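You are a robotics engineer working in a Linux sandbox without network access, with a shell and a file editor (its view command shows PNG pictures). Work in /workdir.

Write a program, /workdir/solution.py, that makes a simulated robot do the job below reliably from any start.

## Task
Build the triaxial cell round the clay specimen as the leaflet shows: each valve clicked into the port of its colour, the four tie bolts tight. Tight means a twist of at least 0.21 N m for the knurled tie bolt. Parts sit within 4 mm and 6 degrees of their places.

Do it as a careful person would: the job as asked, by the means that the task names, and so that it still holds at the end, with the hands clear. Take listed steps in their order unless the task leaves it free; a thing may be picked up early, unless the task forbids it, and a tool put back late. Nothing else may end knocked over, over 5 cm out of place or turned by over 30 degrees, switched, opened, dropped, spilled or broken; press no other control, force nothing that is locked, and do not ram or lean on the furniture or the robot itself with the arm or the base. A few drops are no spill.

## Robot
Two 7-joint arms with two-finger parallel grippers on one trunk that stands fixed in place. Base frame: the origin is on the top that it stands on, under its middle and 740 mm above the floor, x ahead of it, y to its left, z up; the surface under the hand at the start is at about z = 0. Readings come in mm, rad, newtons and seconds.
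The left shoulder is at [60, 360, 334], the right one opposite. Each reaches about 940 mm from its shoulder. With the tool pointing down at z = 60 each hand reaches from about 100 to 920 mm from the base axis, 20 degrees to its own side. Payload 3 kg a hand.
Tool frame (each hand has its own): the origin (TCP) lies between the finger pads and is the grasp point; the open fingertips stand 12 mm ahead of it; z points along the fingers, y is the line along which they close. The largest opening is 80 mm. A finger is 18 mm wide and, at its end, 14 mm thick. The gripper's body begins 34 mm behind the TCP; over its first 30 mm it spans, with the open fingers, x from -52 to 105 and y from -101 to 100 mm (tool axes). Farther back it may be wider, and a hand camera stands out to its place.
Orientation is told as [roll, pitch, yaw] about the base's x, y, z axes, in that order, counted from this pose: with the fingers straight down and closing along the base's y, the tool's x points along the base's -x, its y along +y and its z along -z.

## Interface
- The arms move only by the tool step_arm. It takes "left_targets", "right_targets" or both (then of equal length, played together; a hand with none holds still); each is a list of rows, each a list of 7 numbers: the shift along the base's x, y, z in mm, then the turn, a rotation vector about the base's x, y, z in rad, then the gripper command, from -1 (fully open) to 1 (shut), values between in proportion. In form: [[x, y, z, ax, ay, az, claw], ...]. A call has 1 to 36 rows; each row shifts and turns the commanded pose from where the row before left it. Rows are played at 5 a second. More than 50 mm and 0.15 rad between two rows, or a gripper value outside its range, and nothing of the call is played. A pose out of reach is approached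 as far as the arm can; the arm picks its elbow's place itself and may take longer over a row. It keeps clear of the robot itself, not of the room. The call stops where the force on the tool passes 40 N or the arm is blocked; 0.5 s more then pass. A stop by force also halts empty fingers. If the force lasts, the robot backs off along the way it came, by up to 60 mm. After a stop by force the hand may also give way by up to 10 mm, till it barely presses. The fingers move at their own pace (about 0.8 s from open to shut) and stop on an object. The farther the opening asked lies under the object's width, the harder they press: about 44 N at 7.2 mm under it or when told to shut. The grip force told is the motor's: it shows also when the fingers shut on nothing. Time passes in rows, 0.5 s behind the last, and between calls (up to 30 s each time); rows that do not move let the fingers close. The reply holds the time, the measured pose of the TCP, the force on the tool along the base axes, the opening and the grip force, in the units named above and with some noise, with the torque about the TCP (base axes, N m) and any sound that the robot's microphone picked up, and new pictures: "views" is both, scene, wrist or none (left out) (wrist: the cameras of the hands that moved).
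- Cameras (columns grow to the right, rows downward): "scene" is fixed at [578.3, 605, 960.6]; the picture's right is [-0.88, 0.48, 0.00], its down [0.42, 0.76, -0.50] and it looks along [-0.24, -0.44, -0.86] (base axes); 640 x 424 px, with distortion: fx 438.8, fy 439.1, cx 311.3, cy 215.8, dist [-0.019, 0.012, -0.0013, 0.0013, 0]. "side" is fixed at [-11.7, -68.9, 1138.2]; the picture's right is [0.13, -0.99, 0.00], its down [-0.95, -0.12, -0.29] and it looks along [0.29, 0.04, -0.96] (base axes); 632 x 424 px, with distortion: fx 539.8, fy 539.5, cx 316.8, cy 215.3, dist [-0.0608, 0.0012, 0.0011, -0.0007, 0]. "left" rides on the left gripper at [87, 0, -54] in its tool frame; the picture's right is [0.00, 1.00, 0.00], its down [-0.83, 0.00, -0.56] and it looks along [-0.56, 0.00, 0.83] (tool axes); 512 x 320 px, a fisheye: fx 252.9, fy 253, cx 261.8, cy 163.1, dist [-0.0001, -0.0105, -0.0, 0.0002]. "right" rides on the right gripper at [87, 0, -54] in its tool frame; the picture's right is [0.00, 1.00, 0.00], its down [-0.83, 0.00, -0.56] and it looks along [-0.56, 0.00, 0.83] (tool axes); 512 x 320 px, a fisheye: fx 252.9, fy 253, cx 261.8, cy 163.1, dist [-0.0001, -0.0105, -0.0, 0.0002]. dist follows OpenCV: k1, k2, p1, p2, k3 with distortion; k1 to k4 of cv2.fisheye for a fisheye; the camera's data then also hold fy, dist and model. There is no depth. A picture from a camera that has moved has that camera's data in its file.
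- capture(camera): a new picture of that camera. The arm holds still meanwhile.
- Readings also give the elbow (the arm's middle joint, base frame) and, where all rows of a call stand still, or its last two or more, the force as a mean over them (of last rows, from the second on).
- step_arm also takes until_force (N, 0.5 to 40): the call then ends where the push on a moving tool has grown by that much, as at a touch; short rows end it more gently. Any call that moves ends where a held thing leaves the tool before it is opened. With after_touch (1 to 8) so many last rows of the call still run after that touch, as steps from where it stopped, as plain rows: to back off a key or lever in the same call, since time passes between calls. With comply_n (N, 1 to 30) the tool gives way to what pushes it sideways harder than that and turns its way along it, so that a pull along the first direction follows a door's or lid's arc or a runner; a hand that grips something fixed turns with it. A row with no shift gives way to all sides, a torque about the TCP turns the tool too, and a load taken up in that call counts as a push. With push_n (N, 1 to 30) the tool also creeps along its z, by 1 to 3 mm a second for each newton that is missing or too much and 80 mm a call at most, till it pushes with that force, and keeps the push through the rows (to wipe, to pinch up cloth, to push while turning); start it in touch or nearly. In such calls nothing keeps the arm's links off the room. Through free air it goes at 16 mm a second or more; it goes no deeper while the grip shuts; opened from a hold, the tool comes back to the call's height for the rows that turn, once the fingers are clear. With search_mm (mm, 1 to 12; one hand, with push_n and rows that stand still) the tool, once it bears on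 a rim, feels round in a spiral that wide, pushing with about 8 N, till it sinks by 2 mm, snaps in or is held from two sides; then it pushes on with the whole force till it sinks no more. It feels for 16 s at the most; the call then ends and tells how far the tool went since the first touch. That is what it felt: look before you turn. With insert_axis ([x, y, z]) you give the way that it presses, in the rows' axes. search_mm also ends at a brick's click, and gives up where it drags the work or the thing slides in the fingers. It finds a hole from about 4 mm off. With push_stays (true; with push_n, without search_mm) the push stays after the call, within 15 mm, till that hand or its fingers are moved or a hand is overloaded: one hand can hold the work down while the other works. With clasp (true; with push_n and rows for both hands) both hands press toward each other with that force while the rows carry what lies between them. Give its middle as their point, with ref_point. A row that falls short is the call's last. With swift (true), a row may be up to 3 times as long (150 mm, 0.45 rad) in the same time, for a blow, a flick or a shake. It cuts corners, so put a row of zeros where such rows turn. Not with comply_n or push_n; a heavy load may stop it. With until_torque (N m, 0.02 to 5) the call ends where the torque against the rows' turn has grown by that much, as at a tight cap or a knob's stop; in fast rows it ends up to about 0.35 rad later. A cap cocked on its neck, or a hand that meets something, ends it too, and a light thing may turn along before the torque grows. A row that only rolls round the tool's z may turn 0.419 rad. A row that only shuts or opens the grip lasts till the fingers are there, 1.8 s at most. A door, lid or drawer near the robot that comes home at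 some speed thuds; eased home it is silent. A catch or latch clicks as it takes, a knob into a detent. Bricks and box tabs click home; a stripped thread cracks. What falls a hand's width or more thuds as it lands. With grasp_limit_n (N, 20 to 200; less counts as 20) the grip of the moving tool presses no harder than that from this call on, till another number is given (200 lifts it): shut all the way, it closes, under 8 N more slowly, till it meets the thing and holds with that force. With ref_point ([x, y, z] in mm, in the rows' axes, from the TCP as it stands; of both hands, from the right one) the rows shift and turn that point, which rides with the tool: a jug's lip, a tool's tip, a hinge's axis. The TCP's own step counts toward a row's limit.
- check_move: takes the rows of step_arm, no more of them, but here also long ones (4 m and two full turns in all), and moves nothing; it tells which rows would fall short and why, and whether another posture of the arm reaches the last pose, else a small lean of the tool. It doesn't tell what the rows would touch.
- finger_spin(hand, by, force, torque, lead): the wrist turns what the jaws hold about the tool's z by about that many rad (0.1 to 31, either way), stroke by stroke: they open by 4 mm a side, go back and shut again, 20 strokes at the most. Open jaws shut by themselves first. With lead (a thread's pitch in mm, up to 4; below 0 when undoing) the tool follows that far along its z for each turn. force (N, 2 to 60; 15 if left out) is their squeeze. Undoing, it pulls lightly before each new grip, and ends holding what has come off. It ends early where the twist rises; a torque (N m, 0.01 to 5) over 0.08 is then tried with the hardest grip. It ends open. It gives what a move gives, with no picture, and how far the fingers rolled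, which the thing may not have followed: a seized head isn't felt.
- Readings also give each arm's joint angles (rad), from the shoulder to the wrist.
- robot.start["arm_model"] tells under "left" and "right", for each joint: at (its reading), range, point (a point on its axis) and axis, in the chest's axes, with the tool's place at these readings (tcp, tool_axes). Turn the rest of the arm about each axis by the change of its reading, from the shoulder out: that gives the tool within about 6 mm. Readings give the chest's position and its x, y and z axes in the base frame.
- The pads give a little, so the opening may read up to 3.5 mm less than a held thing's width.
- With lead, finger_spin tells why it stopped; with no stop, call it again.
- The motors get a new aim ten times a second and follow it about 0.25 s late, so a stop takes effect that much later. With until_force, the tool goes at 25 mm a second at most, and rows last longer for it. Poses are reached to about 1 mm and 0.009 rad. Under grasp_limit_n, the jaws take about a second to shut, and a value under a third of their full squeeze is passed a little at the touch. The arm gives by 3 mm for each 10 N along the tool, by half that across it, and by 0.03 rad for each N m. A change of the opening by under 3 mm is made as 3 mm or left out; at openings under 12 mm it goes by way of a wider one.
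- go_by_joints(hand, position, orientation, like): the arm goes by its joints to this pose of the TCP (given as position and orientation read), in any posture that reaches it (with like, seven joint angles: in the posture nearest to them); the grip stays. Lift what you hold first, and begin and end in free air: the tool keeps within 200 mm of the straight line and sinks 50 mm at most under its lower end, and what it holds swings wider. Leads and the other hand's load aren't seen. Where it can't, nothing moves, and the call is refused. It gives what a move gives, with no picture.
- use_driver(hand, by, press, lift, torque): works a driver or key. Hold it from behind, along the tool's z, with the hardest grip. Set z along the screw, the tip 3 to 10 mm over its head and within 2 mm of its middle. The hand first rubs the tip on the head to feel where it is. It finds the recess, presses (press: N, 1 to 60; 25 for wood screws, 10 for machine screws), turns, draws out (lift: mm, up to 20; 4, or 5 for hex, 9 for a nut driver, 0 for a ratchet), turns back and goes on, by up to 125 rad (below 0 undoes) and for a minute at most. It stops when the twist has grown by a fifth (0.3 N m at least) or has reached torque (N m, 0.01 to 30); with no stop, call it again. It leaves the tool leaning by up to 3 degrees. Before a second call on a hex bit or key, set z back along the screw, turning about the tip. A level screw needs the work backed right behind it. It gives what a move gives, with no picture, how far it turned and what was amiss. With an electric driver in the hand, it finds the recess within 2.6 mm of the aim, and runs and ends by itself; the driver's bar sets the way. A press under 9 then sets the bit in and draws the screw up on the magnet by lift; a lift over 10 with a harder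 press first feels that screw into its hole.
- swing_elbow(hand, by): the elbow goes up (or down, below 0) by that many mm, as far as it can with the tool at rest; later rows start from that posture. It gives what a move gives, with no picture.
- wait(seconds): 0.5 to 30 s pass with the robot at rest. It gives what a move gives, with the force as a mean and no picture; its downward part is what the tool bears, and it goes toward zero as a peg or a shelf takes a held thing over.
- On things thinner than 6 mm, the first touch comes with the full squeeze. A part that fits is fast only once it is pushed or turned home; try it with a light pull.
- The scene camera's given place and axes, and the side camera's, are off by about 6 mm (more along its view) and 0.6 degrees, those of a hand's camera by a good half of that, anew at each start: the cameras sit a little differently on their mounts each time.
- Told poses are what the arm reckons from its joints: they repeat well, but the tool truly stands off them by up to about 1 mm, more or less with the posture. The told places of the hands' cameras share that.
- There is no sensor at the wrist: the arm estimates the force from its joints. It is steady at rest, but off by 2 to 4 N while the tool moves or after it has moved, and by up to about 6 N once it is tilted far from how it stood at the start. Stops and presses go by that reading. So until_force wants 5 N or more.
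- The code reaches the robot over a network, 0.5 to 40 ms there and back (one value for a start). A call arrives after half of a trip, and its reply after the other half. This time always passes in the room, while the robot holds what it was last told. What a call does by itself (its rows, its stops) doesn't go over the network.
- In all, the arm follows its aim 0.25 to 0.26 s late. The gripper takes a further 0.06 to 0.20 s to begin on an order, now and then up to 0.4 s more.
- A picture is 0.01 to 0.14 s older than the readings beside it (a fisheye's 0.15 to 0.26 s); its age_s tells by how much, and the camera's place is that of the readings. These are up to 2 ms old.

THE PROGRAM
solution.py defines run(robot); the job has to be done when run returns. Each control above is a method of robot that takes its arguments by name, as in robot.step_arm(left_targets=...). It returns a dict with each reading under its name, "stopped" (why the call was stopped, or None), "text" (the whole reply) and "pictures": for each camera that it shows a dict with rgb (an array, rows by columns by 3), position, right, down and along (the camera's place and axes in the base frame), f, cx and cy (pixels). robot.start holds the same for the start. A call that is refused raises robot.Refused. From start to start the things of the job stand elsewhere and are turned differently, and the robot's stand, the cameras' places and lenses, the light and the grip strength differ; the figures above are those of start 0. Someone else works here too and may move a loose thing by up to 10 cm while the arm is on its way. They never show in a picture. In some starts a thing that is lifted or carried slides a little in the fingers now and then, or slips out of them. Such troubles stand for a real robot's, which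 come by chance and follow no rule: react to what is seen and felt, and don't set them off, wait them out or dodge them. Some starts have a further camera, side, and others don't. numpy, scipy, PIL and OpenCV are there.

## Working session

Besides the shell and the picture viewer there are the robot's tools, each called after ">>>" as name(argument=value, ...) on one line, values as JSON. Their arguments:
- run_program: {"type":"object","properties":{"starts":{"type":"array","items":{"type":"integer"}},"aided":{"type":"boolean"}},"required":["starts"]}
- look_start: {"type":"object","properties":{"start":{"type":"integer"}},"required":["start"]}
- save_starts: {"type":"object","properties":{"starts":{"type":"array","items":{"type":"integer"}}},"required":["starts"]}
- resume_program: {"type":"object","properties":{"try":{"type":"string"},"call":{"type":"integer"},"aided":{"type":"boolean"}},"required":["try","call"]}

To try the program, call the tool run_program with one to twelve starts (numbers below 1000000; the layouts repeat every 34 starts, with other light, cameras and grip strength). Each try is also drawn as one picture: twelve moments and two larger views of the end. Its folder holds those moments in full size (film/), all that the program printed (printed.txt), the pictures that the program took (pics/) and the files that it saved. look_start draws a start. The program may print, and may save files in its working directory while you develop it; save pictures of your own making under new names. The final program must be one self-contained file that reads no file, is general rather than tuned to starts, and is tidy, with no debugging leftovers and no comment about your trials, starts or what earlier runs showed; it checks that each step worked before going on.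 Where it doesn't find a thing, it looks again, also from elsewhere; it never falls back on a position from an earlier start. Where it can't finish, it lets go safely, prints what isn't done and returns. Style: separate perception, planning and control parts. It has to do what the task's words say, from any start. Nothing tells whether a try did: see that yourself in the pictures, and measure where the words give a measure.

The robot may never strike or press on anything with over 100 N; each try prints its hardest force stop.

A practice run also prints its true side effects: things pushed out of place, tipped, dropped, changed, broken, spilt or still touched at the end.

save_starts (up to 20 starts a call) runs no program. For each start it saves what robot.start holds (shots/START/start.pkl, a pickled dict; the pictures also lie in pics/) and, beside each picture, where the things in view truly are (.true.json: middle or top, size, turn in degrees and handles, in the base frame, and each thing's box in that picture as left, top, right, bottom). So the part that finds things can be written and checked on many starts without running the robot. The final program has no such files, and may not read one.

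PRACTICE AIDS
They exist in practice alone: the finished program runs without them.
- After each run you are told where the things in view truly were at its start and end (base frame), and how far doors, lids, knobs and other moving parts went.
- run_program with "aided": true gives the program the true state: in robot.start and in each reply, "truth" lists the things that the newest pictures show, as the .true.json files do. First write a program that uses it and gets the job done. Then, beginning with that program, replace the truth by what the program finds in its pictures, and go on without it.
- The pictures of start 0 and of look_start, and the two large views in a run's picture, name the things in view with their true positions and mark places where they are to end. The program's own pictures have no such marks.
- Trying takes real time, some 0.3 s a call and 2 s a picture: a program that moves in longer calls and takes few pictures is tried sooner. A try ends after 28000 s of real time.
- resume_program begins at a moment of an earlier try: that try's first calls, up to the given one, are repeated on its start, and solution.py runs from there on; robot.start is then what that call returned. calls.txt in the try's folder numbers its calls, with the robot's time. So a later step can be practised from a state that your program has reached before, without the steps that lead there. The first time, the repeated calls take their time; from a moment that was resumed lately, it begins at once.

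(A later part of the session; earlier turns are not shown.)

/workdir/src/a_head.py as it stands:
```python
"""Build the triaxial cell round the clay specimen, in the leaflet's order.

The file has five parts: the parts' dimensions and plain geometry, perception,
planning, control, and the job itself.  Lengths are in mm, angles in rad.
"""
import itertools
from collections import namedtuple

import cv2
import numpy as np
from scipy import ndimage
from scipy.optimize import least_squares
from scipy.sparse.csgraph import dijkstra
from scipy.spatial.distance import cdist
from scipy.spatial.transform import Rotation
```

```bash
cd /workdir && ls -la . src dev runs tmp && wc -l src/* dev/* && cat src/a_head.py src/b_geom.py src/c_parts.py
```

```text
.:
total 40
drwxr-xr-x  9 agent agent 4096 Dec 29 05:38 .
drwxr-xr-x 22 root  root  4096 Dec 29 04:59 ..
drwxr-xr-x  3 agent agent 4096 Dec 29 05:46 dev
drwxr-xr-x  2 agent agent 4096 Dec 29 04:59 pics
drwxr-xr-x  9 agent agent 4096 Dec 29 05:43 runs
drwxr-xr-x 36 agent agent 4096 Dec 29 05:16 shots
-rw-r--r--  1 agent agent 1023 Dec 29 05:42 solution.py
drwxr-xr-x  2 agent agent 4096 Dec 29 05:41 src
drwxr-xr-x  3 agent agent 4096 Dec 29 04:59 start0
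drwxr-xr-x  2 agent agent 4096 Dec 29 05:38 tmp

dev:
total 88
drwxr-xr-x 3 agent agent 4096 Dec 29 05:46 .
drwxr-xr-x 9 agent agent 4096 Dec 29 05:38 ..
drwxr-xr-x 2 agent agent 4096 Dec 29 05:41 __pycache__
-rw-r--r-- 1 agent agent 2827 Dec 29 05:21 arm.py
-rw-r--r-- 1 agent agent 1245 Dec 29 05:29 exp.py
-rw-r--r-- 1 agent agent 2391 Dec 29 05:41 exp2.py
-rw-r--r-- 1 agent agent 1795 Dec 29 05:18 geo.py
-rw-r--r-- 1 agent agent 1228 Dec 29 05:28 kin0.py
-rw-r--r-- 1 agent agent  559 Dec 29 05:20 leaf.py
-rw-r--r-- 1 agent agent  345 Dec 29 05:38 lib.py
-rw-r--r-- 1 agent agent 2025 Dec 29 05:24 meas1.py
-rw-r--r-- 1 agent agent  533 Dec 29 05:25 meas2.py
-rw-r--r-- 1 agent agent 1029 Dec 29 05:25 meas3.py
-rw-r--r-- 1 agent agent  279 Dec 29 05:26 meas4.py
-rw-r--r-- 1 agent agent  840 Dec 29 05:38 meas5.py
-rw-r--r-- 1 agent agent  921 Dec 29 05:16 mont.py
-rw-r--r-- 1 agent agent 2466 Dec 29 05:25 sheet.py
-rw-r--r-- 1 agent agent 1251 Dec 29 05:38 t_kin.py
-rw-r--r-- 1 agent agent  796 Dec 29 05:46 t_l2.py
-rw-r--r-- 1 agent agent 1090 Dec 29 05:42 t_legs.py
-rw-r--r-- 1 agent agent  628 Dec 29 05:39 t_mount.py
-rw-r--r-- 1 agent agent  828 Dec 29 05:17 truth.py

runs:
total 36
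drwxr-xr-x 9 agent agent 4096 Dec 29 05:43 .
drwxr-xr-x 9 agent agent 4096 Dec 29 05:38 ..
drwxr-xr-x 4 agent agent 4096 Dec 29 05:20 003_start0
drwxr-xr-x 4 agent agent 4096 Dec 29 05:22 004_start13
drwxr-xr-x 4 agent agent 4096 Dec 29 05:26 005_start13
drwxr-xr-x 4 agent agent 4096 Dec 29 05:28 006_start13
drwxr-xr-x 4 agent agent 4096 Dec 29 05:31 007_start28
drwxr-xr-x 4 agent agent 4096 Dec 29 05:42 008_start28
drwxr-xr-x 4 agent agent 4096 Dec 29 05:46 009_start28

src:
total 52
drwxr-xr-x 2 agent agent  4096 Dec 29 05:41 .
drwxr-xr-x 9 agent agent  4096 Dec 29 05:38 ..
-rw-r--r-- 1 agent agent   513 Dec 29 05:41 a_head.py
-rw-r--r-- 1 agent agent  2574 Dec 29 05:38 b_geom.py
-rw-r--r-- 1 agent agent  2532 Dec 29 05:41 c_parts.py
-rw-r--r-- 1 agent agent  8784 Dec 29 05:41 e_kin.py
-rw-r--r-- 1 agent agent 10879 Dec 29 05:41 f_plan.py
-rw-r--r-- 1 agent agent  5475 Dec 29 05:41 h_ctrl.py

tmp:
total 16780
drwxr-xr-x 2 agent agent    4096 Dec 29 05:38 .
drwxr-xr-x 9 agent agent    4096 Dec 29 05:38 ..
-rw-r--r-- 1 agent agent 8875751 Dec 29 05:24 S13.pkl
-rw-r--r-- 1 agent agent  887173 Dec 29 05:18 a.png
-rw-r--r-- 1 agent agent   30757 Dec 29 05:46 joined.py
-rw-r--r-- 1 agent agent 2890446 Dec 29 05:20 leaf.png
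-rw-r--r-- 1 agent agent  495799 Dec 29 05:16 m_scene_0.jpg
-rw-r--r-- 1 agent agent  494500 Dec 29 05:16 m_scene_1.jpg
-rw-r--r-- 1 agent agent  533226 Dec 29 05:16 m_scene_2.jpg
-rw-r--r-- 1 agent agent  424955 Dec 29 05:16 m_scene_3.jpg
-rw-r--r-- 1 agent agent  474772 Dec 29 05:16 m_side_0.jpg
-rw-r--r-- 1 agent agent  479276 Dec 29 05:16 m_side_1.jpg
-rw-r--r-- 1 agent agent  472627 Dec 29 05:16 m_side_2.jpg
-rw-r--r-- 1 agent agent  380118 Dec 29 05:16 m_side_3.jpg
-rw-r--r-- 1 agent agent  422535 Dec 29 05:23 s1.jpg
-rw-r--r-- 1 agent agent  284456 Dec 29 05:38 sheet.jpg
     16 src/a_head.py
    102 src/b_geom.py
     63 src/c_parts.py
    168 src/e_kin.py
    233 src/f_plan.py
    133 src/h_ctrl.py
      0 dev/__pycache__
     49 dev/arm.py
     25 dev/exp.py
     33 dev/exp2.py
     40 dev/geo.py
     24 dev/kin0.py
     13 dev/leaf.py
      6 dev/lib.py
     38 dev/meas1.py
     11 dev/meas2.py
     18 dev/meas3.py
      9 dev/meas4.py
     14 dev/meas5.py
     14 dev/mont.py
     37 dev/sheet.py
     25 dev/t_kin.py
     16 dev/t_l2.py
     15 dev/t_legs.py
     10 dev/t_mount.py
     19 dev/truth.py
   1131 totalwc: dev/__pycache__: Is a directory
```

```bash
cd /workdir && cat src/e_kin.py src/f_plan.py
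```

```text
# ============================================================================
# Planning: the arms, the room and ways through it
# ============================================================================

def beads(a, b, radius, spacing=0.7):
    """Spheres (x, y, z, r) along a line."""
    a, b = np.array(a, float), np.array(b, float)
    count = int(np.ceil(norm(b - a) / (radius * spacing))) + 1
    return np.c_[np.linspace(a, b, count), np.full(count, radius)]


def hand_spheres(side):
    """The gripper's body, its camera and the wrist's last link, in the tool frame."""
    parts = [beads([0, -82, z], [0, 82, z], 23, 0.9) for z in (-58, -84)]
    parts += [beads([x, -94, -42], [x, 94, -42], 9, 1.4) for x in (-12, 12)]
    parts += [beads([0, y, -43], [0, y, -95], 10, 1.5) for y in (-93, 93)]
    parts += [beads([-41, -8, z], [-41, 8, z], 14, 1.2) for z in (-55, -72)]
    parts += [beads([92, -4, -60], [92, 4, -60], 18), beads([82, 0, -70], [35, 0, -98], 15, 1.2),
              beads([0, 0, -122], [0, 0, -160], 47), beads([0, -70, -126], [0, 74, -126], 25, 1.0),
              beads([0, -98, -85], [0, -98, -118], 14, 1.2)]
    return np.vstack(parts) * [1, -side, 1, 1]


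def finger_spheres(opening):
    half = []
    for x in (-5, 5):
        half += [beads([x, 4.5, 7.5], [x, 4.5, -6], 4.7, 1.0), beads([x, 9.5, 7.5], [x, 10.5, -6], 4.7, 1.0)]
    half.append(beads([0, 11, -12], [0, 17, -30], 11.5))
    half = np.vstack(half) + [0, opening / 2, 0, 0]
    return np.vstack([half, half * [1, -1, 1, 1]])


class Chain:
    """One arm's kinematics and shape.  Methods take joint angles as arrays (..., 7)."""

    LEVER = 300.0

    def __init__(self, start, hand):
        model = start["arm_model"][hand]
        chest = Pose(start["chest position"], np.array(start["chest axes"], float).T)
        self.side = 1 if hand == "left" else -1
        self.zero = np.array(model["at"])
        self.low, self.high = np.array(model["range"]).T
        self.points = chest(model["point"])
        self.axes = unit(np.array(model["axis"]) @ chest.R.T)
        self.tool = chest * Pose(model["tcp"], Rotation.from_matrix(np.array(model["tool_axes"]).T).as_matrix())
        self.shoulder = self.points[0]
        self.skew = np.array([np.cross(np.eye(3), a) for a in self.axes])
        self.link_of, self.links = self._link_spheres()
        self.hand = hand_spheres(self.side)

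    def _link_spheres(self):
        shoulder, _, upper, elbow, wrist, _, last = self.points
        axes, inward = self.axes, -self.side * self.axes[5]
        fore = unit(axes[4] * dot(axes[4], wrist - elbow))
        root = wrist - fore * dot(wrist - elbow, fore)
        groups = [(0, beads(shoulder - 72 * axes[1], shoulder + 72 * axes[1], 60, 1.2)),
                  (2, beads(shoulder + 0.35 * (upper - shoulder), shoulder + 0.85 * (upper - shoulder), 63)),
                  (3, beads(elbow - 58 * axes[3], elbow + 58 * axes[3], 58, 1.0)),
                  (3, beads(root + 60 * fore, root + 170 * fore, 61)),
                  (4, beads(wrist - 175 * fore + 50 * inward, wrist - 50 * fore + 85 * inward, 44)),
                  (4, beads(wrist, wrist + 76 * inward, 56)),
                  (5, beads(last - 45 * self.tool.axis, last + 20 * self.tool.axis, 52)),
                  (5, beads(wrist, last, 50)[1:-1])]
        return np.concatenate([[k] * len(g) for k, g in groups]), np.vstack([g for _, g in groups])

    def motions(self, q):
        """How each link has turned and shifted from the model's posture."""
        delta = np.asarray(q, float) - self.zero
        R, t = np.eye(3), np.zeros(3)
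        Rs, ts = [], []
        for k in range(7):
            angle = delta[..., k, None, None]
            own = np.eye(3) + np.sin(angle) * self.skew[k] + (1 - np.cos(angle)) * (self.skew[k] @ self.skew[k])
            after = R @ own
            t = t + (R - after) @ self.points[k]
            R = after
            Rs.append(R)
            ts.append(t)
        return np.stack(Rs, -3), np.stack(ts, -2)

    def forward(self, q):
        R, t = self.motions(q)
        return R[..., 6, :, :] @ self.tool.p + t[..., 6, :], R[..., 6, :, :] @ self.tool.R

    def pose(self, q):
        return Pose(*self.forward(q))

    def spheres(self, q, carried):
        """Centres (..., n, 3) of the links' spheres, then of those carried in the tool frame."""
        R, t = self.motions(q)
        links = np.einsum("...kij,kj->...ki", R[..., self.link_of, :, :], self.links[:, :3]) + t[..., self.link_of, :]
        held = self.tool(carried[:, :3]) @ np.swapaxes(R[..., 6, :, :], -1, -2) + t[..., 6, None, :]
        return np.concatenate([links, held], -2)

    def slack(self, q):
        """How far the joint that is nearest to its end is from it."""
        return np.minimum(q - self.low, self.high - q).min(-1)

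    def jacobian(self, q):
        """The tool's position and rotation, and (..., 7, 6) how each joint moves them."""
        Rs, ts = self.motions(q)
        p = Rs[..., 6, :, :] @ self.tool.p + ts[..., 6, :]
        axes = np.einsum("...kij,kj->...ki", Rs, self.axes)
        pivots = np.einsum("...kij,kj->...ki", Rs, self.points) + ts
        J = np.concatenate([np.cross(axes, p[..., None, :] - pivots) / self.LEVER, axes], -1)
        return p, Rs[..., 6, :, :] @ self.tool.R, J

    def track(self, q, p, R, rounds=3):
        """The posture that the arm comes to when its tool makes a short move to (p, R)."""
        for _ in range(rounds):
            here, axes, J = self.jacobian(q)
            error = np.concatenate([(p - here) / self.LEVER, np.cross(axes, R, axis=-2).sum(-1) / 2], -1)
            normal = np.swapaxes(J, -1, -2) @ J + 1e-4 * np.eye(6)
            q = q + (J @ np.linalg.solve(normal, error[..., None]))[..., 0]
        return q

    def to_ask_for(self, q):
        """go_by_joints lets the elbow drift towards the joints' middles: ask for a little less."""
        swing = np.linalg.svd(self.jacobian(q)[2])[0][:, 6]
        asked = q - 0.06 * swing * (swing @ ((self.low + self.high) / 2 - q))
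        return np.clip(asked, self.low + 0.01, self.high - 0.01)

    def postures(self, p, R, count=72):
        """All postures, sampled by the last joint, for tool poses (n, 3), (n, 3, 3).

        Returns the index of the pose that each belongs to, and the joint angles.
        """
        shoulder, _, upper, elbow, wrist, _, last = self.points
        axes = self.axes
        upper_len, fore_len = norm(elbow - shoulder), norm(wrist - elbow)
        roll = np.linspace(self.low[6], self.high[6], count + 2)[1:-1]
        back = turn(np.outer(self.zero[6] - roll, axes[6]))
        whole = (R @ self.tool.R.T)[:, None]
        link6 = whole @ back
        w = (p + whole[:, 0] @ (last - self.tool.p))[:, None] + link6 @ (wrist - last)
        a6, a7 = link6 @ axes[5], link6 @ axes[6]
        reach = norm(w - shoulder)
        line = unit(w - shoulder)
        at_wrist = (reach ** 2 + fore_len ** 2 - upper_len ** 2) / (2 * reach * fore_len)
        at_shoulder = (reach ** 2 + upper_len ** 2 - fore_len ** 2) / (2 * reach * upper_len)
        fore_sign, upper_sign = np.sign(dot(axes[4], wrist - elbow)), np.sign(dot(axes[2], elbow - shoulder))
        with np.errstate(invalid="ignore", divide="ignore"):
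            cone5 = np.arccos(at_wrist) + angle_between(axes[4] * fore_sign, wrist - elbow)
            cone3 = np.arccos(at_shoulder) + angle_between(axes[2] * upper_sign, elbow - shoulder)
            e1 = unit(a6 - line * dot(a6, line)[..., None])
            swing = np.arccos(dot(a6, line) / (np.tan(cone5) * dot(a6, e1)))
        bend = np.sign(dot(axes[3], np.cross(elbow - shoulder, wrist - shoulder)))

        def twist(before, about, after):
            return np.arctan2(dot(np.cross(before, after), about), dot(before, after) - dot(before, about) * dot(after, about))

        found = []
        for way, flip in itertools.product((1, -1), (1, -1)):
            out = e1 * np.cos(swing)[..., None] + way * np.cross(line, e1) * np.sin(swing)[..., None]
            a5 = fore_sign * (line * np.cos(cone5)[..., None] - out * np.sin(cone5)[..., None])
            a3 = upper_sign * (line * np.cos(cone3)[..., None] + out * np.sin(cone3)[..., None])
            a2 = flip * unit(np.cross(axes[0], a3))
            now = [EX, axes[0], a2, a3, bend * np.cross(out, line), a5, a6, a7]
            then = [EX, *axes]
            q = [self.zero[k] + twist(*now[k:k + 3]) - twist(*then[k:k + 3]) for k in range(6)]
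            found.append(np.stack([*q, np.broadcast_to(roll, reach.shape)], -1))
        middle = (self.low + self.high) / 2
        q = middle + wrap(np.concatenate(found, 1) - middle)
        valid = np.nan_to_num(self.slack(q), nan=-1) > 0
        return np.nonzero(valid)[0], q[valid]


def load_spheres(name, held):
    """Spheres round a part that the tool holds at the pose held."""
    kind = kind_of(name)
    circle = heading(np.linspace(0, 2 * np.pi, 16, endpoint=False))
    if kind == "plate":
        parts = [beads([x, -46, 10], [x, 46, 10], 14, 1.3) for x in (-46, -15, 15, 46)]
    elif kind == "ring":
        parts = [np.c_[43 * circle + 2.5 * EZ, np.full(16, 4.5)]]
    elif kind == "chamber":
        parts = [beads([0, 0, 46], [0, 0, 94], 48), np.c_[38 * circle + 9 * EZ, np.full(16, 10)]]
    else:
        parts = []
        for radius, bottom, top in TURNED[kind]:
            if top - bottom >= 2 * radius:
                parts.append(beads([0, 0, bottom + radius], [0, 0, top - radius], radius * 1.2, 1.5))
            else:
                half = (top - bottom) / 2
                parts.append(np.c_[(radius - half) * circle[::2] + (bottom + half) * EZ, np.full(8, half + 1)])
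    spheres = np.vstack(parts)
    return np.c_[held(spheres[:, :3]), spheres[:, 3]]


def robot_solids(chain):
    """The foot and column that an arm stands on."""
    foot = Pose([*chain.shoulder[:2], 0])
    shapes = [Solid.cylinder(72, 0, 80), Solid.cylinder(60, 0, 300), Solid.block((-160, 15), (-95, 95), (0, 18)),
              Solid.block((-145, 15), (-72, 72), (0, 85)), Solid.block((-115, 10), (-60, 60), (0, 120))]
    return [s.at(foot) for s in shapes]


MAST = [Solid.cylinder(46, 0, 85), Solid.block((-118, 74), (-30, 30), (80, 110)),
        Solid.cylinder(21, 0, 1000).at(Pose([-4, 0, 100], turn(-EY * 0.212)))]


class Room:
    """Tells how near one arm comes to everything else.  Gaps are capped at FAR."""

    FAR = 60.0

    def __init__(self, chain, other, other_spheres, solids):
        self.chain = chain
        self.own = robot_solids(chain)
        self.solids = solids + MAST + robot_solids(other)
        self.other = other_spheres

    def gaps(self, centres, radii, solids):
        """Each sphere's distance from the solids."""
        gaps = np.full(centres.shape[:-1], self.FAR)
        radii = np.broadcast_to(radii, gaps.shape)
        for solid in solids:
            extent = np.abs(solid.pose.R) @ (solid.half + solid.rounding * vec(1, 1, 0)) + self.FAR
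            near = centres[..., 2] - radii < solid.pose.p[2] + extent[2]
            for k in (0, 1):
                near &= np.abs(centres[..., k] - solid.pose.p[k]) - radii < extent[k]
            if near.any():
                gaps[near] = np.minimum(gaps[near], solid.distance(centres[near]) - radii[near])
        return gaps

    def from_other_arm(self, centres, radii):
        gaps = np.full(centres.shape[:-1], self.FAR)
        radii = np.broadcast_to(radii, gaps.shape)
        where, size = self.other[:, :3], self.other[:, 3:]
        low, high = (where - size).min(0) - self.FAR, (where + size).max(0) + self.FAR
        near = ((centres + radii[..., None] > low) & (centres - radii[..., None] < high)).all(-1)
        if near.any():
            gaps[near] = (cdist(centres[near], where) - size.T).min(1) - radii[near]
        return gaps

    def tool_gaps(self, p, R, carried):
        """Gaps (..., n) of the carried spheres at tool poses, whatever the posture."""
        centres = carried[:, :3] @ np.swapaxes(R, -1, -2) + p[..., None, :]
        return self.gaps(centres, carried[:, 3], self.solids + self.own)

    def arm_gaps(self, q, carried):
        """Gaps (..., n) of the links' spheres, then of the carried ones."""
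        chain = self.chain
        centres = chain.spheres(q, carried)
        radii = vec(chain.links[:, 3], carried[:, 3])
        link = vec(chain.link_of, np.full(len(carried), 6))
        gaps = np.minimum(self.gaps(centres, radii, self.solids), self.from_other_arm(centres, radii))
        gaps[..., link == 0] = np.maximum(gaps[..., link == 0], self.FAR)
        outer, far = link >= 3, (link >= 4) & (radii > 12)
        gaps[..., outer] = np.minimum(gaps[..., outer], self.gaps(centres[..., outer, :], radii[outer], self.own))
        for k in np.flatnonzero(link <= 2):
            apart = norm(centres[..., far, :] - centres[..., k, None, :]) - radii[far] - radii[k]
            gaps[..., far] = np.minimum(gaps[..., far], apart + 10)
        lifted = np.flatnonzero(radii > 8)
        gaps[..., lifted] = np.minimum(gaps[..., lifted], centres[..., lifted, 2] - radii[lifted])
        return gaps, centres[..., 2] - radii


def ease(gaps, radii):
    """One figure for a set of gaps, in which fingers need less room than links.

    15 is comfortable and 3 is the least that will do.
    """
    return (gaps * np.interp(radii, [5, 12, 25, 45], [3.5, 1.5, 1.3, 0.6])).min(-1)


def crowding(clearance):
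    return np.where(clearance < 3, np.inf, np.maximum(18 - clearance, 0) ** 2 / 25)


def between(way, count):
    """Positions and rotations at count steps along each leg of a way of poses."""
    p, R = [way[0].p], [way[0].R]
    share = np.arange(1, count + 1)[:, None] / count
    for a, b in zip(way, way[1:]):
        twist = a.twist_to(b)
        p.extend(a.p + share * twist[:3])
        R.extend(turn(share * twist[3:]) @ a.R)
    return np.array(p), np.array(R)


# A way is a list of tool poses joined by straight moves.  It is entered at its last pose.
Option = namedtuple("Option", "cost way note")
Plan = namedtuple("Plan", "cost hand option entry inner")


def follow(room, q, p, R, carried):
    """Costs of running through the poses (n, steps) from postures q, and the last postures."""
    chain = room.chain
    radii = vec(chain.links[:, 3], carried[:, 3])
    cost, worst = np.zeros(len(q)), np.full(len(q), np.inf)
    q = q.copy()
    for k in range(p.shape[1]):
        live = np.flatnonzero(np.isfinite(cost))
        moved = chain.track(q[live], p[live, k], R[live, k])
        slack = chain.slack(moved)
        sound = (slack > 0.04) & (np.abs(moved - q[live]).max(-1) < 0.6) & (moved[:, 3] > 0.62)
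        sound &= norm(chain.forward(moved)[0] - p[live, k]) < 1.5
        q[live] = moved
        worst[live] = np.minimum(worst[live], ease(room.arm_gaps(moved, carried)[0], radii))
        strain = 25 * np.maximum(0.3 - slack, 0) ** 2 + 6 * np.maximum(1.0 - moved[:, 3], 0) ** 2
        cost[live] = np.where(sound & (worst[live] >= 3), np.maximum(cost[live], strain), np.inf)
    return cost + crowding(worst), q


def best_ways(room, hand, options, carried, now, steps=4, enough=3):
    """The cheapest options with postures for them, best first."""
    chain = room.chain
    if not options:
        return []
    p, R = map(np.array, zip(*(between(o.way, steps) for o in options)))
    own_cost = np.array([o.cost for o in options])
    bound = own_cost + crowding(ease(room.tool_gaps(p, R, carried), carried[:, 3]).min(-1))
    order = [k for k in np.argsort(bound, kind="stable") if np.isfinite(bound[k])]
    plans = []
    for first in range(0, len(order), 12):
        batch = np.array(order[first:first + 12])
        if len(plans) >= enough and plans[0].cost < bound[batch[0]] + 1.5:
            break
        which, inner = chain.postures(p[batch, 0], R[batch, 0])
        keep = chain.slack(inner) > 0.04
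        which, inner = batch[which[keep]], inner[keep]
        if not len(inner):
            continue
        cost, entry = follow(room, inner, p[which], R[which], carried)
        middle = (chain.low + chain.high) / 2
        cost += own_cost[which] + 0.25 * np.abs(entry - now).max(-1) + 0.1 * norm(entry - now)
        cost += 0.15 * ((inner - middle)[:, [0, 2, 4]] ** 2).sum(-1)
        for k in np.unique(which):
            best = min(np.flatnonzero(which == k), key=cost.__getitem__)
            if np.isfinite(cost[best]):
                plans.append(Plan(cost[best], hand, options[k], entry[best], inner[best]))
        plans.sort(key=lambda plan: plan.cost)
    return plans


def route(room, start, goal, carried, upright, rng):
    """Postures that lead from start to goal by straight joint moves, or None.

    The tool keeps well above the table where it can, and near upright if asked.
    """
    chain = room.chain
    ends = np.array([start, goal])
    end_gaps, end_heights = (np.min(v, -1) for v in room.arm_gaps(ends, carried))
    end_lean = angle_between(chain.forward(ends)[1][..., 2], -EZ).max()

    def free(q, margin, floor, lean):
        gaps, heights = room.arm_gaps(q, carried)
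        away = np.abs(q[:, None] - ends).max(-1)
        fits = gaps.min(-1) >= np.minimum(margin, (end_gaps - 2 + 50 * away).min(-1))
        fits &= heights.min(-1) >= np.minimum(floor, (end_heights - 8 + 120 * away).min(-1))
        return fits & (angle_between(chain.forward(q)[1][..., 2], -EZ) < end_lean + lean)

    def line(a, b):
        return np.linspace(a, b, int(np.abs(b - a).max() / 0.04) + 3)

    spots = chain.forward(ends)[0]
    for count, margin, floor, lean in ((60, 35, 160, 0.35), (200, 25, 120, 0.7), (400, 15, 60, 1.5)):
        lean = lean if upright else lean + 0.6
        if free(line(start, goal), margin, floor, lean).all():
            return [goal]
        mix = rng.uniform(-0.2, 1.2, (count, 1)).clip(0, 1)
        nodes = start + mix * (goal - start) + rng.normal(0, 1, (count, 7)) * rng.uniform(0.05, 0.5, (count, 1))
        raised = spots[0] + mix * (spots[1] - spots[0]) + rng.normal(0, 70, (count, 3)) * [1, 1, 0]
        raised[:, 2] += rng.uniform(0, 250, count)
        for share in (0.25, 0.5, 1.0):
            p, R = chain.forward(nodes[::2])
            level = turn(share * np.cross(R[..., 2], -EZ)) @ R
            nodes[::2] = chain.track(nodes[::2], p + share * (raised[::2] - p), level, 2)
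        nodes = nodes[chain.slack(nodes) > 0.08]
        nodes = np.vstack([ends, nodes[free(nodes, margin + 5, floor, lean)]])
        length = cdist(nodes, nodes) + 0.3
        checked = set()
        for _ in range(3 * count):
            total, before = dijkstra(length, directed=False, indices=1, return_predecessors=True)
            if not np.isfinite(total[0]):
                break
            path = [0]
            while path[-1] != 1:
                path.append(before[path[-1]])
            for edge in zip(path, path[1:]):
                if edge not in checked and not free(line(*nodes[list(edge)]), margin, floor, lean).all():
                    length[edge] = length[edge[::-1]] = 0
                    break
                checked.add(edge)
            else:
                return list(nodes[path[1:]])
    return None


def legs(chain, start, goal):
    """A straight joint move, cut into pieces in which the tool goes nearly straight."""
    p = chain.forward(np.linspace(start, goal, 9))[0]
    bulge = norm(p - np.linspace(p[0], p[-1], 9)).max()
    if bulge < 90 and p[:, 2].min() > min(p[0, 2], p[-1, 2]) - 25 and np.abs(goal - start)[:6].max() < 1.6:
        return [goal]
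    middle = (start + goal) / 2
    return legs(chain, start, middle) + legs(chain, middle, goal)
```

```bash
cd /workdir && cat src/h_ctrl.py dev/exp2.py dev/lib.py dev/truth.py dev/sheet.py dev/geo.py
```

```text
# ============================================================================
# Control
# ============================================================================

class Trouble(Exception):
    """A step did not go as planned; it can be tried again."""


class Arm:
    """One arm with its gripper and camera."""

    OPEN = 80.0

    def __init__(self, rig, hand):
        self.rig, self.robot, self.hand = rig, rig.robot, hand
        self.chain = Chain(rig.robot.start, hand)
        self.asked_opening = self.OPEN
        self.load = None
        self.held = None

    def reading(self, name):
        return np.array(self.rig.reply[f"{self.hand}_{name}"], float)

    @property
    def q(self):
        return self.reading("joint angles")

    @property
    def pose(self):
        return Pose(self.reading("position"), Rotation.from_euler("xyz", self.reading("orientation")).as_matrix() @ TOOL_DOWN)

    @property
    def opening(self):
        return float(self.reading("width"))

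    def carried(self, opening=None, load=True):
        """Spheres round all that rides with the tool."""
        parts = [self.chain.hand, finger_spheres(self.opening if opening is None else opening)]
        if load and self.load:
            parts.append(load_spheres(self.load, self.held))
        return np.vstack(parts)

    def call(self, control, **arguments):
        try:
            self.rig.reply = getattr(self.robot, control)(**arguments)
        except self.robot.Refused as refusal:
            raise Trouble(f"{control} was refused: {refusal}") from None
        return self.rig.reply

    def play(self, twists, **options):
        """Plays rows; returns why they were stopped, or None."""
        rows = [[*map(float, twist), 1 - 2 * self.asked_opening / self.OPEN] for twist in twists]
        for first in range(0, len(rows), 36):
            reply = self.call("step_arm", **{f"{self.hand}_targets": rows[first:first + 36]}, **options)
            if reply["stopped"]:
                return reply["stopped"]
        return None

    def shift(self, twist, speed, **options):
        count = int(np.ceil(max(norm(twist[:3]) / (speed / 5), norm(twist[3:]) / 0.1, 1)))
        return self.play([twist / count] * count, **options)

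    def glide(self, pose, speed=100.0, **options):
        """A straight move that is meant to meet nothing."""
        stopped = self.shift(self.pose.twist_to(pose), speed, **options)
        if stopped or norm(self.pose.p - pose.p) > 6:
            raise Trouble(f"the {self.hand} hand did not arrive: {stopped or 'out of reach'}")

    def settle(self, pose, within=0.5, lever=60.0, tries=3):
        """Trims the tool's pose, which a single move reaches to about 1 mm."""
        for _ in range(tries):
            twist = self.pose.twist_to(pose)
            if norm(twist[:3]) < within + 0.2 and norm(twist[3:5]) * lever < within:
                break
            self.glide(pose, 40)

    def feel(self, by, force=6.0, speed=10.0):
        """Moves until the tool is pushed back with that force; tells whether it was."""
        return self.shift(vec(by, 0, 0, 0), speed, until_force=force) is not None

    def set_opening(self, opening, force=None):
        self.asked_opening = float(np.clip(opening, 0, self.OPEN))
        self.play([np.zeros(6)], **({} if force is None else {"grasp_limit_n": force}))

    def rest(self, seconds=0.5):
        self.call("wait", seconds=seconds)

    def go_to_posture(self, q):
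        pose = self.chain.pose(q)
        reply = self.call("go_by_joints", hand=self.hand, position=pose.p.tolist(),
                          orientation=Rotation.from_matrix(pose.R @ TOOL_DOWN).as_euler("xyz").tolist(),
                          like=self.chain.to_ask_for(q).tolist())
        if reply["stopped"]:
            raise Trouble(f"the {self.hand} arm was stopped on its way: {reply['stopped']}")


class Rig:
    """Both arms, and what is known of the things around them."""

    def __init__(self, robot):
        self.robot, self.reply = robot, robot.start
        self.arms = {hand: Arm(self, hand) for hand in ("left", "right")}
        self.things = {}
        self.rng = np.random.default_rng(0)

    def other(self, arm):
        return self.arms["right" if arm.hand == "left" else "left"]

    def room(self, arm, without=(), other_q=None):
        other = self.other(arm)
        carried = other.carried()
        centres = other.chain.spheres(other.q if other_q is None else other_q, carried)
        spheres = np.c_[centres, vec(other.chain.links[:, 3], carried[:, 3])]
        solids = [s.at(pose) for name, pose in self.things.items() if name not in without for s in SHAPES[kind_of(name)]]
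        return Room(arm.chain, other.chain, spheres, solids)

    def travel(self, arm, goal):
        """Takes an arm to a posture through free air."""
        for _ in range(4):
            if np.abs(arm.q - goal).max() < 0.03:
                return
            path = route(self.room(arm), arm.q, goal, arm.carried(), arm.load is not None, self.rng)
            if path is None:
                raise Trouble(f"no way for the {arm.hand} arm")
            for leg in [leg for a, b in zip([arm.q] + path, path) for leg in legs(arm.chain, a, b)]:
                arm.go_to_posture(leg)
                if np.abs(arm.q - leg).max() > 0.15:
                    break
            else:
                return
        raise Trouble(f"the {arm.hand} arm does not take the planned posture")


from lib import *
import time
LOG=open('log.txt','w')
def log(*a): print(*a,file=LOG,flush=True)
SHOTS=[]
def extra(l): return ' | '.join(x for x in l['text'].split('\n') if not x.startswith(('left_','right_','chest','clock','left joints','right joints')))[:400]
def note(a,tag):
    l=a.rig.reply; h=a.hand
    log(f"{tag} p={l[h+'_position']} F={l[h+'_wrist_force']} Tz={l[h+'_ft_torque'][2]} w={l[h+'_width']} g={l[h+'_gripper_force']} {extra(l)}".replace('stopped in row','@').replace('the force on the tool changed by as much as was asked; the commanded pose now lies on the row\'s line, as far along as the tool got','touch'))
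def shot(a,tag,cam=None):
    a.rest(); r=a.robot.capture(camera=cam or a.hand)
    SHOTS.append(dict(cam=cam or a.hand,tag=tag,pic=r['pictures'][cam or a.hand],truth=r.get('truth'),state={k:v for k,v in a.rig.reply.items() if k not in('pictures','text','arm_model','truth')})); return r
def show(a,*names):
    for t in shot(a,'truth','side')['truth']:
        if t['name'] in names: log('   TRUE',t['name'],t['centre'],t['yaw'],t['tilt'],t['foot_top_z'])
def save(): pickle.dump(SHOTS,open('shots.pkl','wb'))
_g=Arm.go_to_posture
def gp(s,q):
    _g(s,q); e=np.abs(s.q-q).max()
    if e>0.04 or extra(s.rig.reply): log('   gj err',np.round(s.q-q,2),extra(s.rig.reply))
Arm.go_to_posture=gp
def reach(rig,a,p,yaws,up,without=(),opening=None,tilt=0):
    opts=[Option(0.01*i,[Pose.tool(p(y) if callable(p) else p,y,tilt),Pose.tool((p(y) if callable(p) else p)+EZ*up,y,tilt)],y) for i,y in enumerate(yaws)]
    t=time.time(); pl=best_ways(rig.room(a,without),a.hand,opts,a.carried(opening,False),a.q); t=time.time()-t
    P=pl[0]; rig.travel(a,P.entry); log(f'  plan {t:.1f}s cost {P.cost:.1f} yaw {np.degrees(P.option.note):.0f} q',P.inner)
    return P.option.way[0]
def park(rig,a):
    s=a.chain.side; reach(rig,a,vec(260,s*740,430),[s*1.0],10)
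ALL=np.radians(np.arange(-180,180,15))
def world28(rig):
    F=lambda x,y,z=0,yaw=0: Pose.flat([x,y,z],np.radians(yaw))
    rig.things.update({'base':F(251.3,93.9,0,4),'stone 1':F(336,312,17),'stone 2':F(322,243,17),'ring':F(354,405,17),'specimen':F(410,130),'cap':F(446,53),'chamber':F(519,383),'plate':F(448,-67,0,-93),'anvil':F(540,-227),'piston':F(363,-325,6),
      **{f'bolt {k}':F(411+48.4*k,-338-13*k,6) for k in range(4)},'bolt rack':F(460,-351,0,-15),'tray':F(342,341,0,79),'leaflet':F(600,60,0,0)})
import glob,os,pickle
_src=''.join(open(f).read() for f in sorted(glob.glob('/workdir/src/*.py')))
open('/workdir/tmp/joined.py','w').write(_src)
exec(compile(_src,'/workdir/tmp/joined.py','exec'),globals())
np.set_printoptions(precision=2,suppress=True,linewidth=170)
def load(i): return pickle.load(open(f'/workdir/shots/{i}/start.pkl','rb'))
import json,glob,numpy as np
def truth(i):
    out={}
    for f in glob.glob(f'/workdir/shots/{i}/pics/*.true.json'):
        for t in json.load(open(f))['things']:
            key=(t['name'],tuple(t['centre']))
            out[key]=t
    return list(out.values())
if __name__=='__main__':
    names=sorted({t['name'] for i in range(34) for t in truth(i)})
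    print(names)
    for n in names:
        print('==',n)
        s=''
        for i in range(34):
            ts=[t for t in truth(i) if t['name']==n]
            s+=f"{i}:"+' '.join(f"({t['centre'][0]:.0f},{t['centre'][1]:.0f},{t['centre'][2]:.0f};{t['yaw']:.0f})" for t in ts)+'  '
        print(s)
        print({(tuple(t['size']),t['tilt']) for i in range(34) for t in truth(i) if t['name']==n}, {k for i in range(34) for t in truth(i) if t['name']==n for k in t})
import sys,pickle,numpy as np,cv2,glob
def lastrun(pat='*'): return sorted(glob.glob('/workdir/runs/'+pat))[-1]
def sheet(ims,cols=3,path='/workdir/tmp/sheet.jpg',sc=1.0,tags=None):
    out=[]
    H=max(i.shape[0] for i in ims); W=max(i.shape[1] for i in ims)
    for k,im in enumerate(ims):
        b=np.zeros((H,W,3),np.uint8); b[:im.shape[0],:im.shape[1]]=im if im.ndim==3 else im[...,None]
        b=cv2.resize(b,None,fx=sc,fy=sc,interpolation=cv2.INTER_CUBIC if sc>1 else cv2.INTER_AREA)
        if tags: cv2.putText(b,str(tags[k]),(4,16),0,0.55,(0,255,255),1,cv2.LINE_AA)
        out.append(b)
    while len(out)%cols: out.append(np.zeros_like(out[0]))
    cv2.imwrite(path,np.vstack([np.hstack(out[i:i+cols]) for i in range(0,len(out),cols)]),[1,92])
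if __name__=='__main__':
    S=pickle.load(open(lastrun(sys.argv[1]+'*')+'/shots.pkl','rb'))
    idx=eval(sys.argv[2]) if len(sys.argv)>2 else range(len(S))
    sheet([S[i]['pic']['rgb'][:,:,::-1] for i in idx],int(sys.argv[3]) if len(sys.argv)>3 else 3,sc=float(sys.argv[4]) if len(sys.argv)>4 else 1,tags=[f"{i} {S[i]['tag']}" for i in idx])
def planeview(p,c,ex,ey,half,sc=5,grid=10):
    from geo import project
    g=np.arange(-half,half,1/sc); U,V=np.meshgrid(g,-g)
    P=np.asarray(c,float)+U[...,None]*np.asarray(ex,float)+V[...,None]*np.asarray(ey,float); uv=project(p,P).astype(np.float32)
    im=cv2.remap(np.ascontiguousarray(p['rgb'][:,:,::-1]),uv[...,0],uv[...,1],cv2.INTER_CUBIC)
    if grid:
        for a in np.arange(-(half//grid)*grid,half,grid):
            for b in np.arange(-(half//grid)*grid,half,grid):
                cv2.circle(im,(int(round((a+half)*sc)),int(round((half-b)*sc))),2 if (a==0 or b==0) else 1,(255,0,255),-1)
    return im
def circles(p,c,spec,sc=4,half=70,axis=(0,0,1)):
    from geo import project
    axis=np.array(axis,float); e1=np.cross(axis,[0.3,0.2,0.1] if abs(axis[2])>.9 else [0,0,1]); e1/=np.linalg.norm(e1); e2=np.cross(axis,e1)
    u0=project(p,np.array(c,float)+axis*np.mean([z for r,z in spec]))
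    M=np.array([[sc,0,sc*(half-u0[0])],[0,sc,sc*(half-u0[1])]])
    im=cv2.warpAffine(np.ascontiguousarray(p['rgb'][:,:,::-1]),M,(2*half*sc,2*half*sc),flags=cv2.INTER_CUBIC)
    t=np.linspace(0,2*np.pi,48,endpoint=False)
    for r,z in spec:
        for u in project(p,np.array(c,float)+axis*z+r*(np.cos(t)[:,None]*e1+np.sin(t)[:,None]*e2)):
            q=M@[*u,1]; cv2.circle(im,(int(q[0]*16),int(q[1]*16)),14,(255,0,255),-1,cv2.LINE_AA,4)
    return im
import numpy as np, cv2, pickle, json
from scipy.spatial.transform import Rotation as Rot
R0=np.diag([-1.,1.,-1.])
def axes(p):
    M=np.array([p['right'],p['down'],p['along']],float)
    u,_,vt=np.linalg.svd(M); return u@vt
def project(p,X):
    X=np.asarray(X,float); sh=X.shape[:-1]
    c=(X.reshape(-1,3)-np.asarray(p['position']))@axes(p).T
    d=p['dist']
    if p['model']=='fisheye':
        r=np.hypot(c[:,0],c[:,1])+1e-12; th=np.arctan2(r,c[:,2]); t2=th*th
        k=th*(1+t2*(d[0]+t2*(d[1]+t2*(d[2]+t2*d[3]))))/r
        x,y=c[:,0]*k,c[:,1]*k
    else:
        a,b=c[:,0]/c[:,2],c[:,1]/c[:,2]; r2=a*a+b*b
        k=1+r2*(d[0]+r2*(d[1]+r2*d[4]))
        x=a*k+2*d[2]*a*b+d[3]*(r2+2*a*a); y=b*k+d[2]*(r2+2*b*b)+2*d[3]*a*b
    return np.stack([p['f']*x+p['cx'],p['fy']*y+p['cy']],-1).reshape(sh+(2,))
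def ray(p,uv):
    uv=np.asarray(uv,float); sh=uv.shape[:-1]; uv=uv.reshape(-1,2)
    x=(uv[:,0]-p['cx'])/p['f']; y=(uv[:,1]-p['cy'])/p['fy']; d=p['dist']
    if p['model']=='fisheye':
        r=np.hypot(x,y)+1e-12; th=r.copy()
        for _ in range(8):
            t2=th*th; th=r/(1+t2*(d[0]+t2*(d[1]+t2*(d[2]+t2*d[3]))))
        c=np.stack([x/r*np.sin(th),y/r*np.sin(th),np.cos(th)],-1)
    else:
        n=cv2.undistortPoints(np.stack([x,y],-1)[:,None],np.eye(3),np.array(d,float))[:,0]
        c=np.c_[n,np.ones(len(n))]; c/=np.linalg.norm(c,axis=1)[:,None]
    return (c@axes(p)).reshape(sh+(3,))
def onz(p,uv,z):
    r=ray(p,uv); o=np.asarray(p['position'],float)
    return o+r*((z-o[2])/r[...,2])[...,None]
def tri(obs):
    A=np.zeros((3,3));b=np.zeros(3)
    for p,uv in obs:
        r=ray(p,uv); M=np.eye(3)-np.outer(r,r); A+=M; b+=M@np.asarray(p['position'],float)
    return np.linalg.solve(A,b)
def load(i): return pickle.load(open(f'/workdir/shots/{i}/start.pkl','rb'))
```

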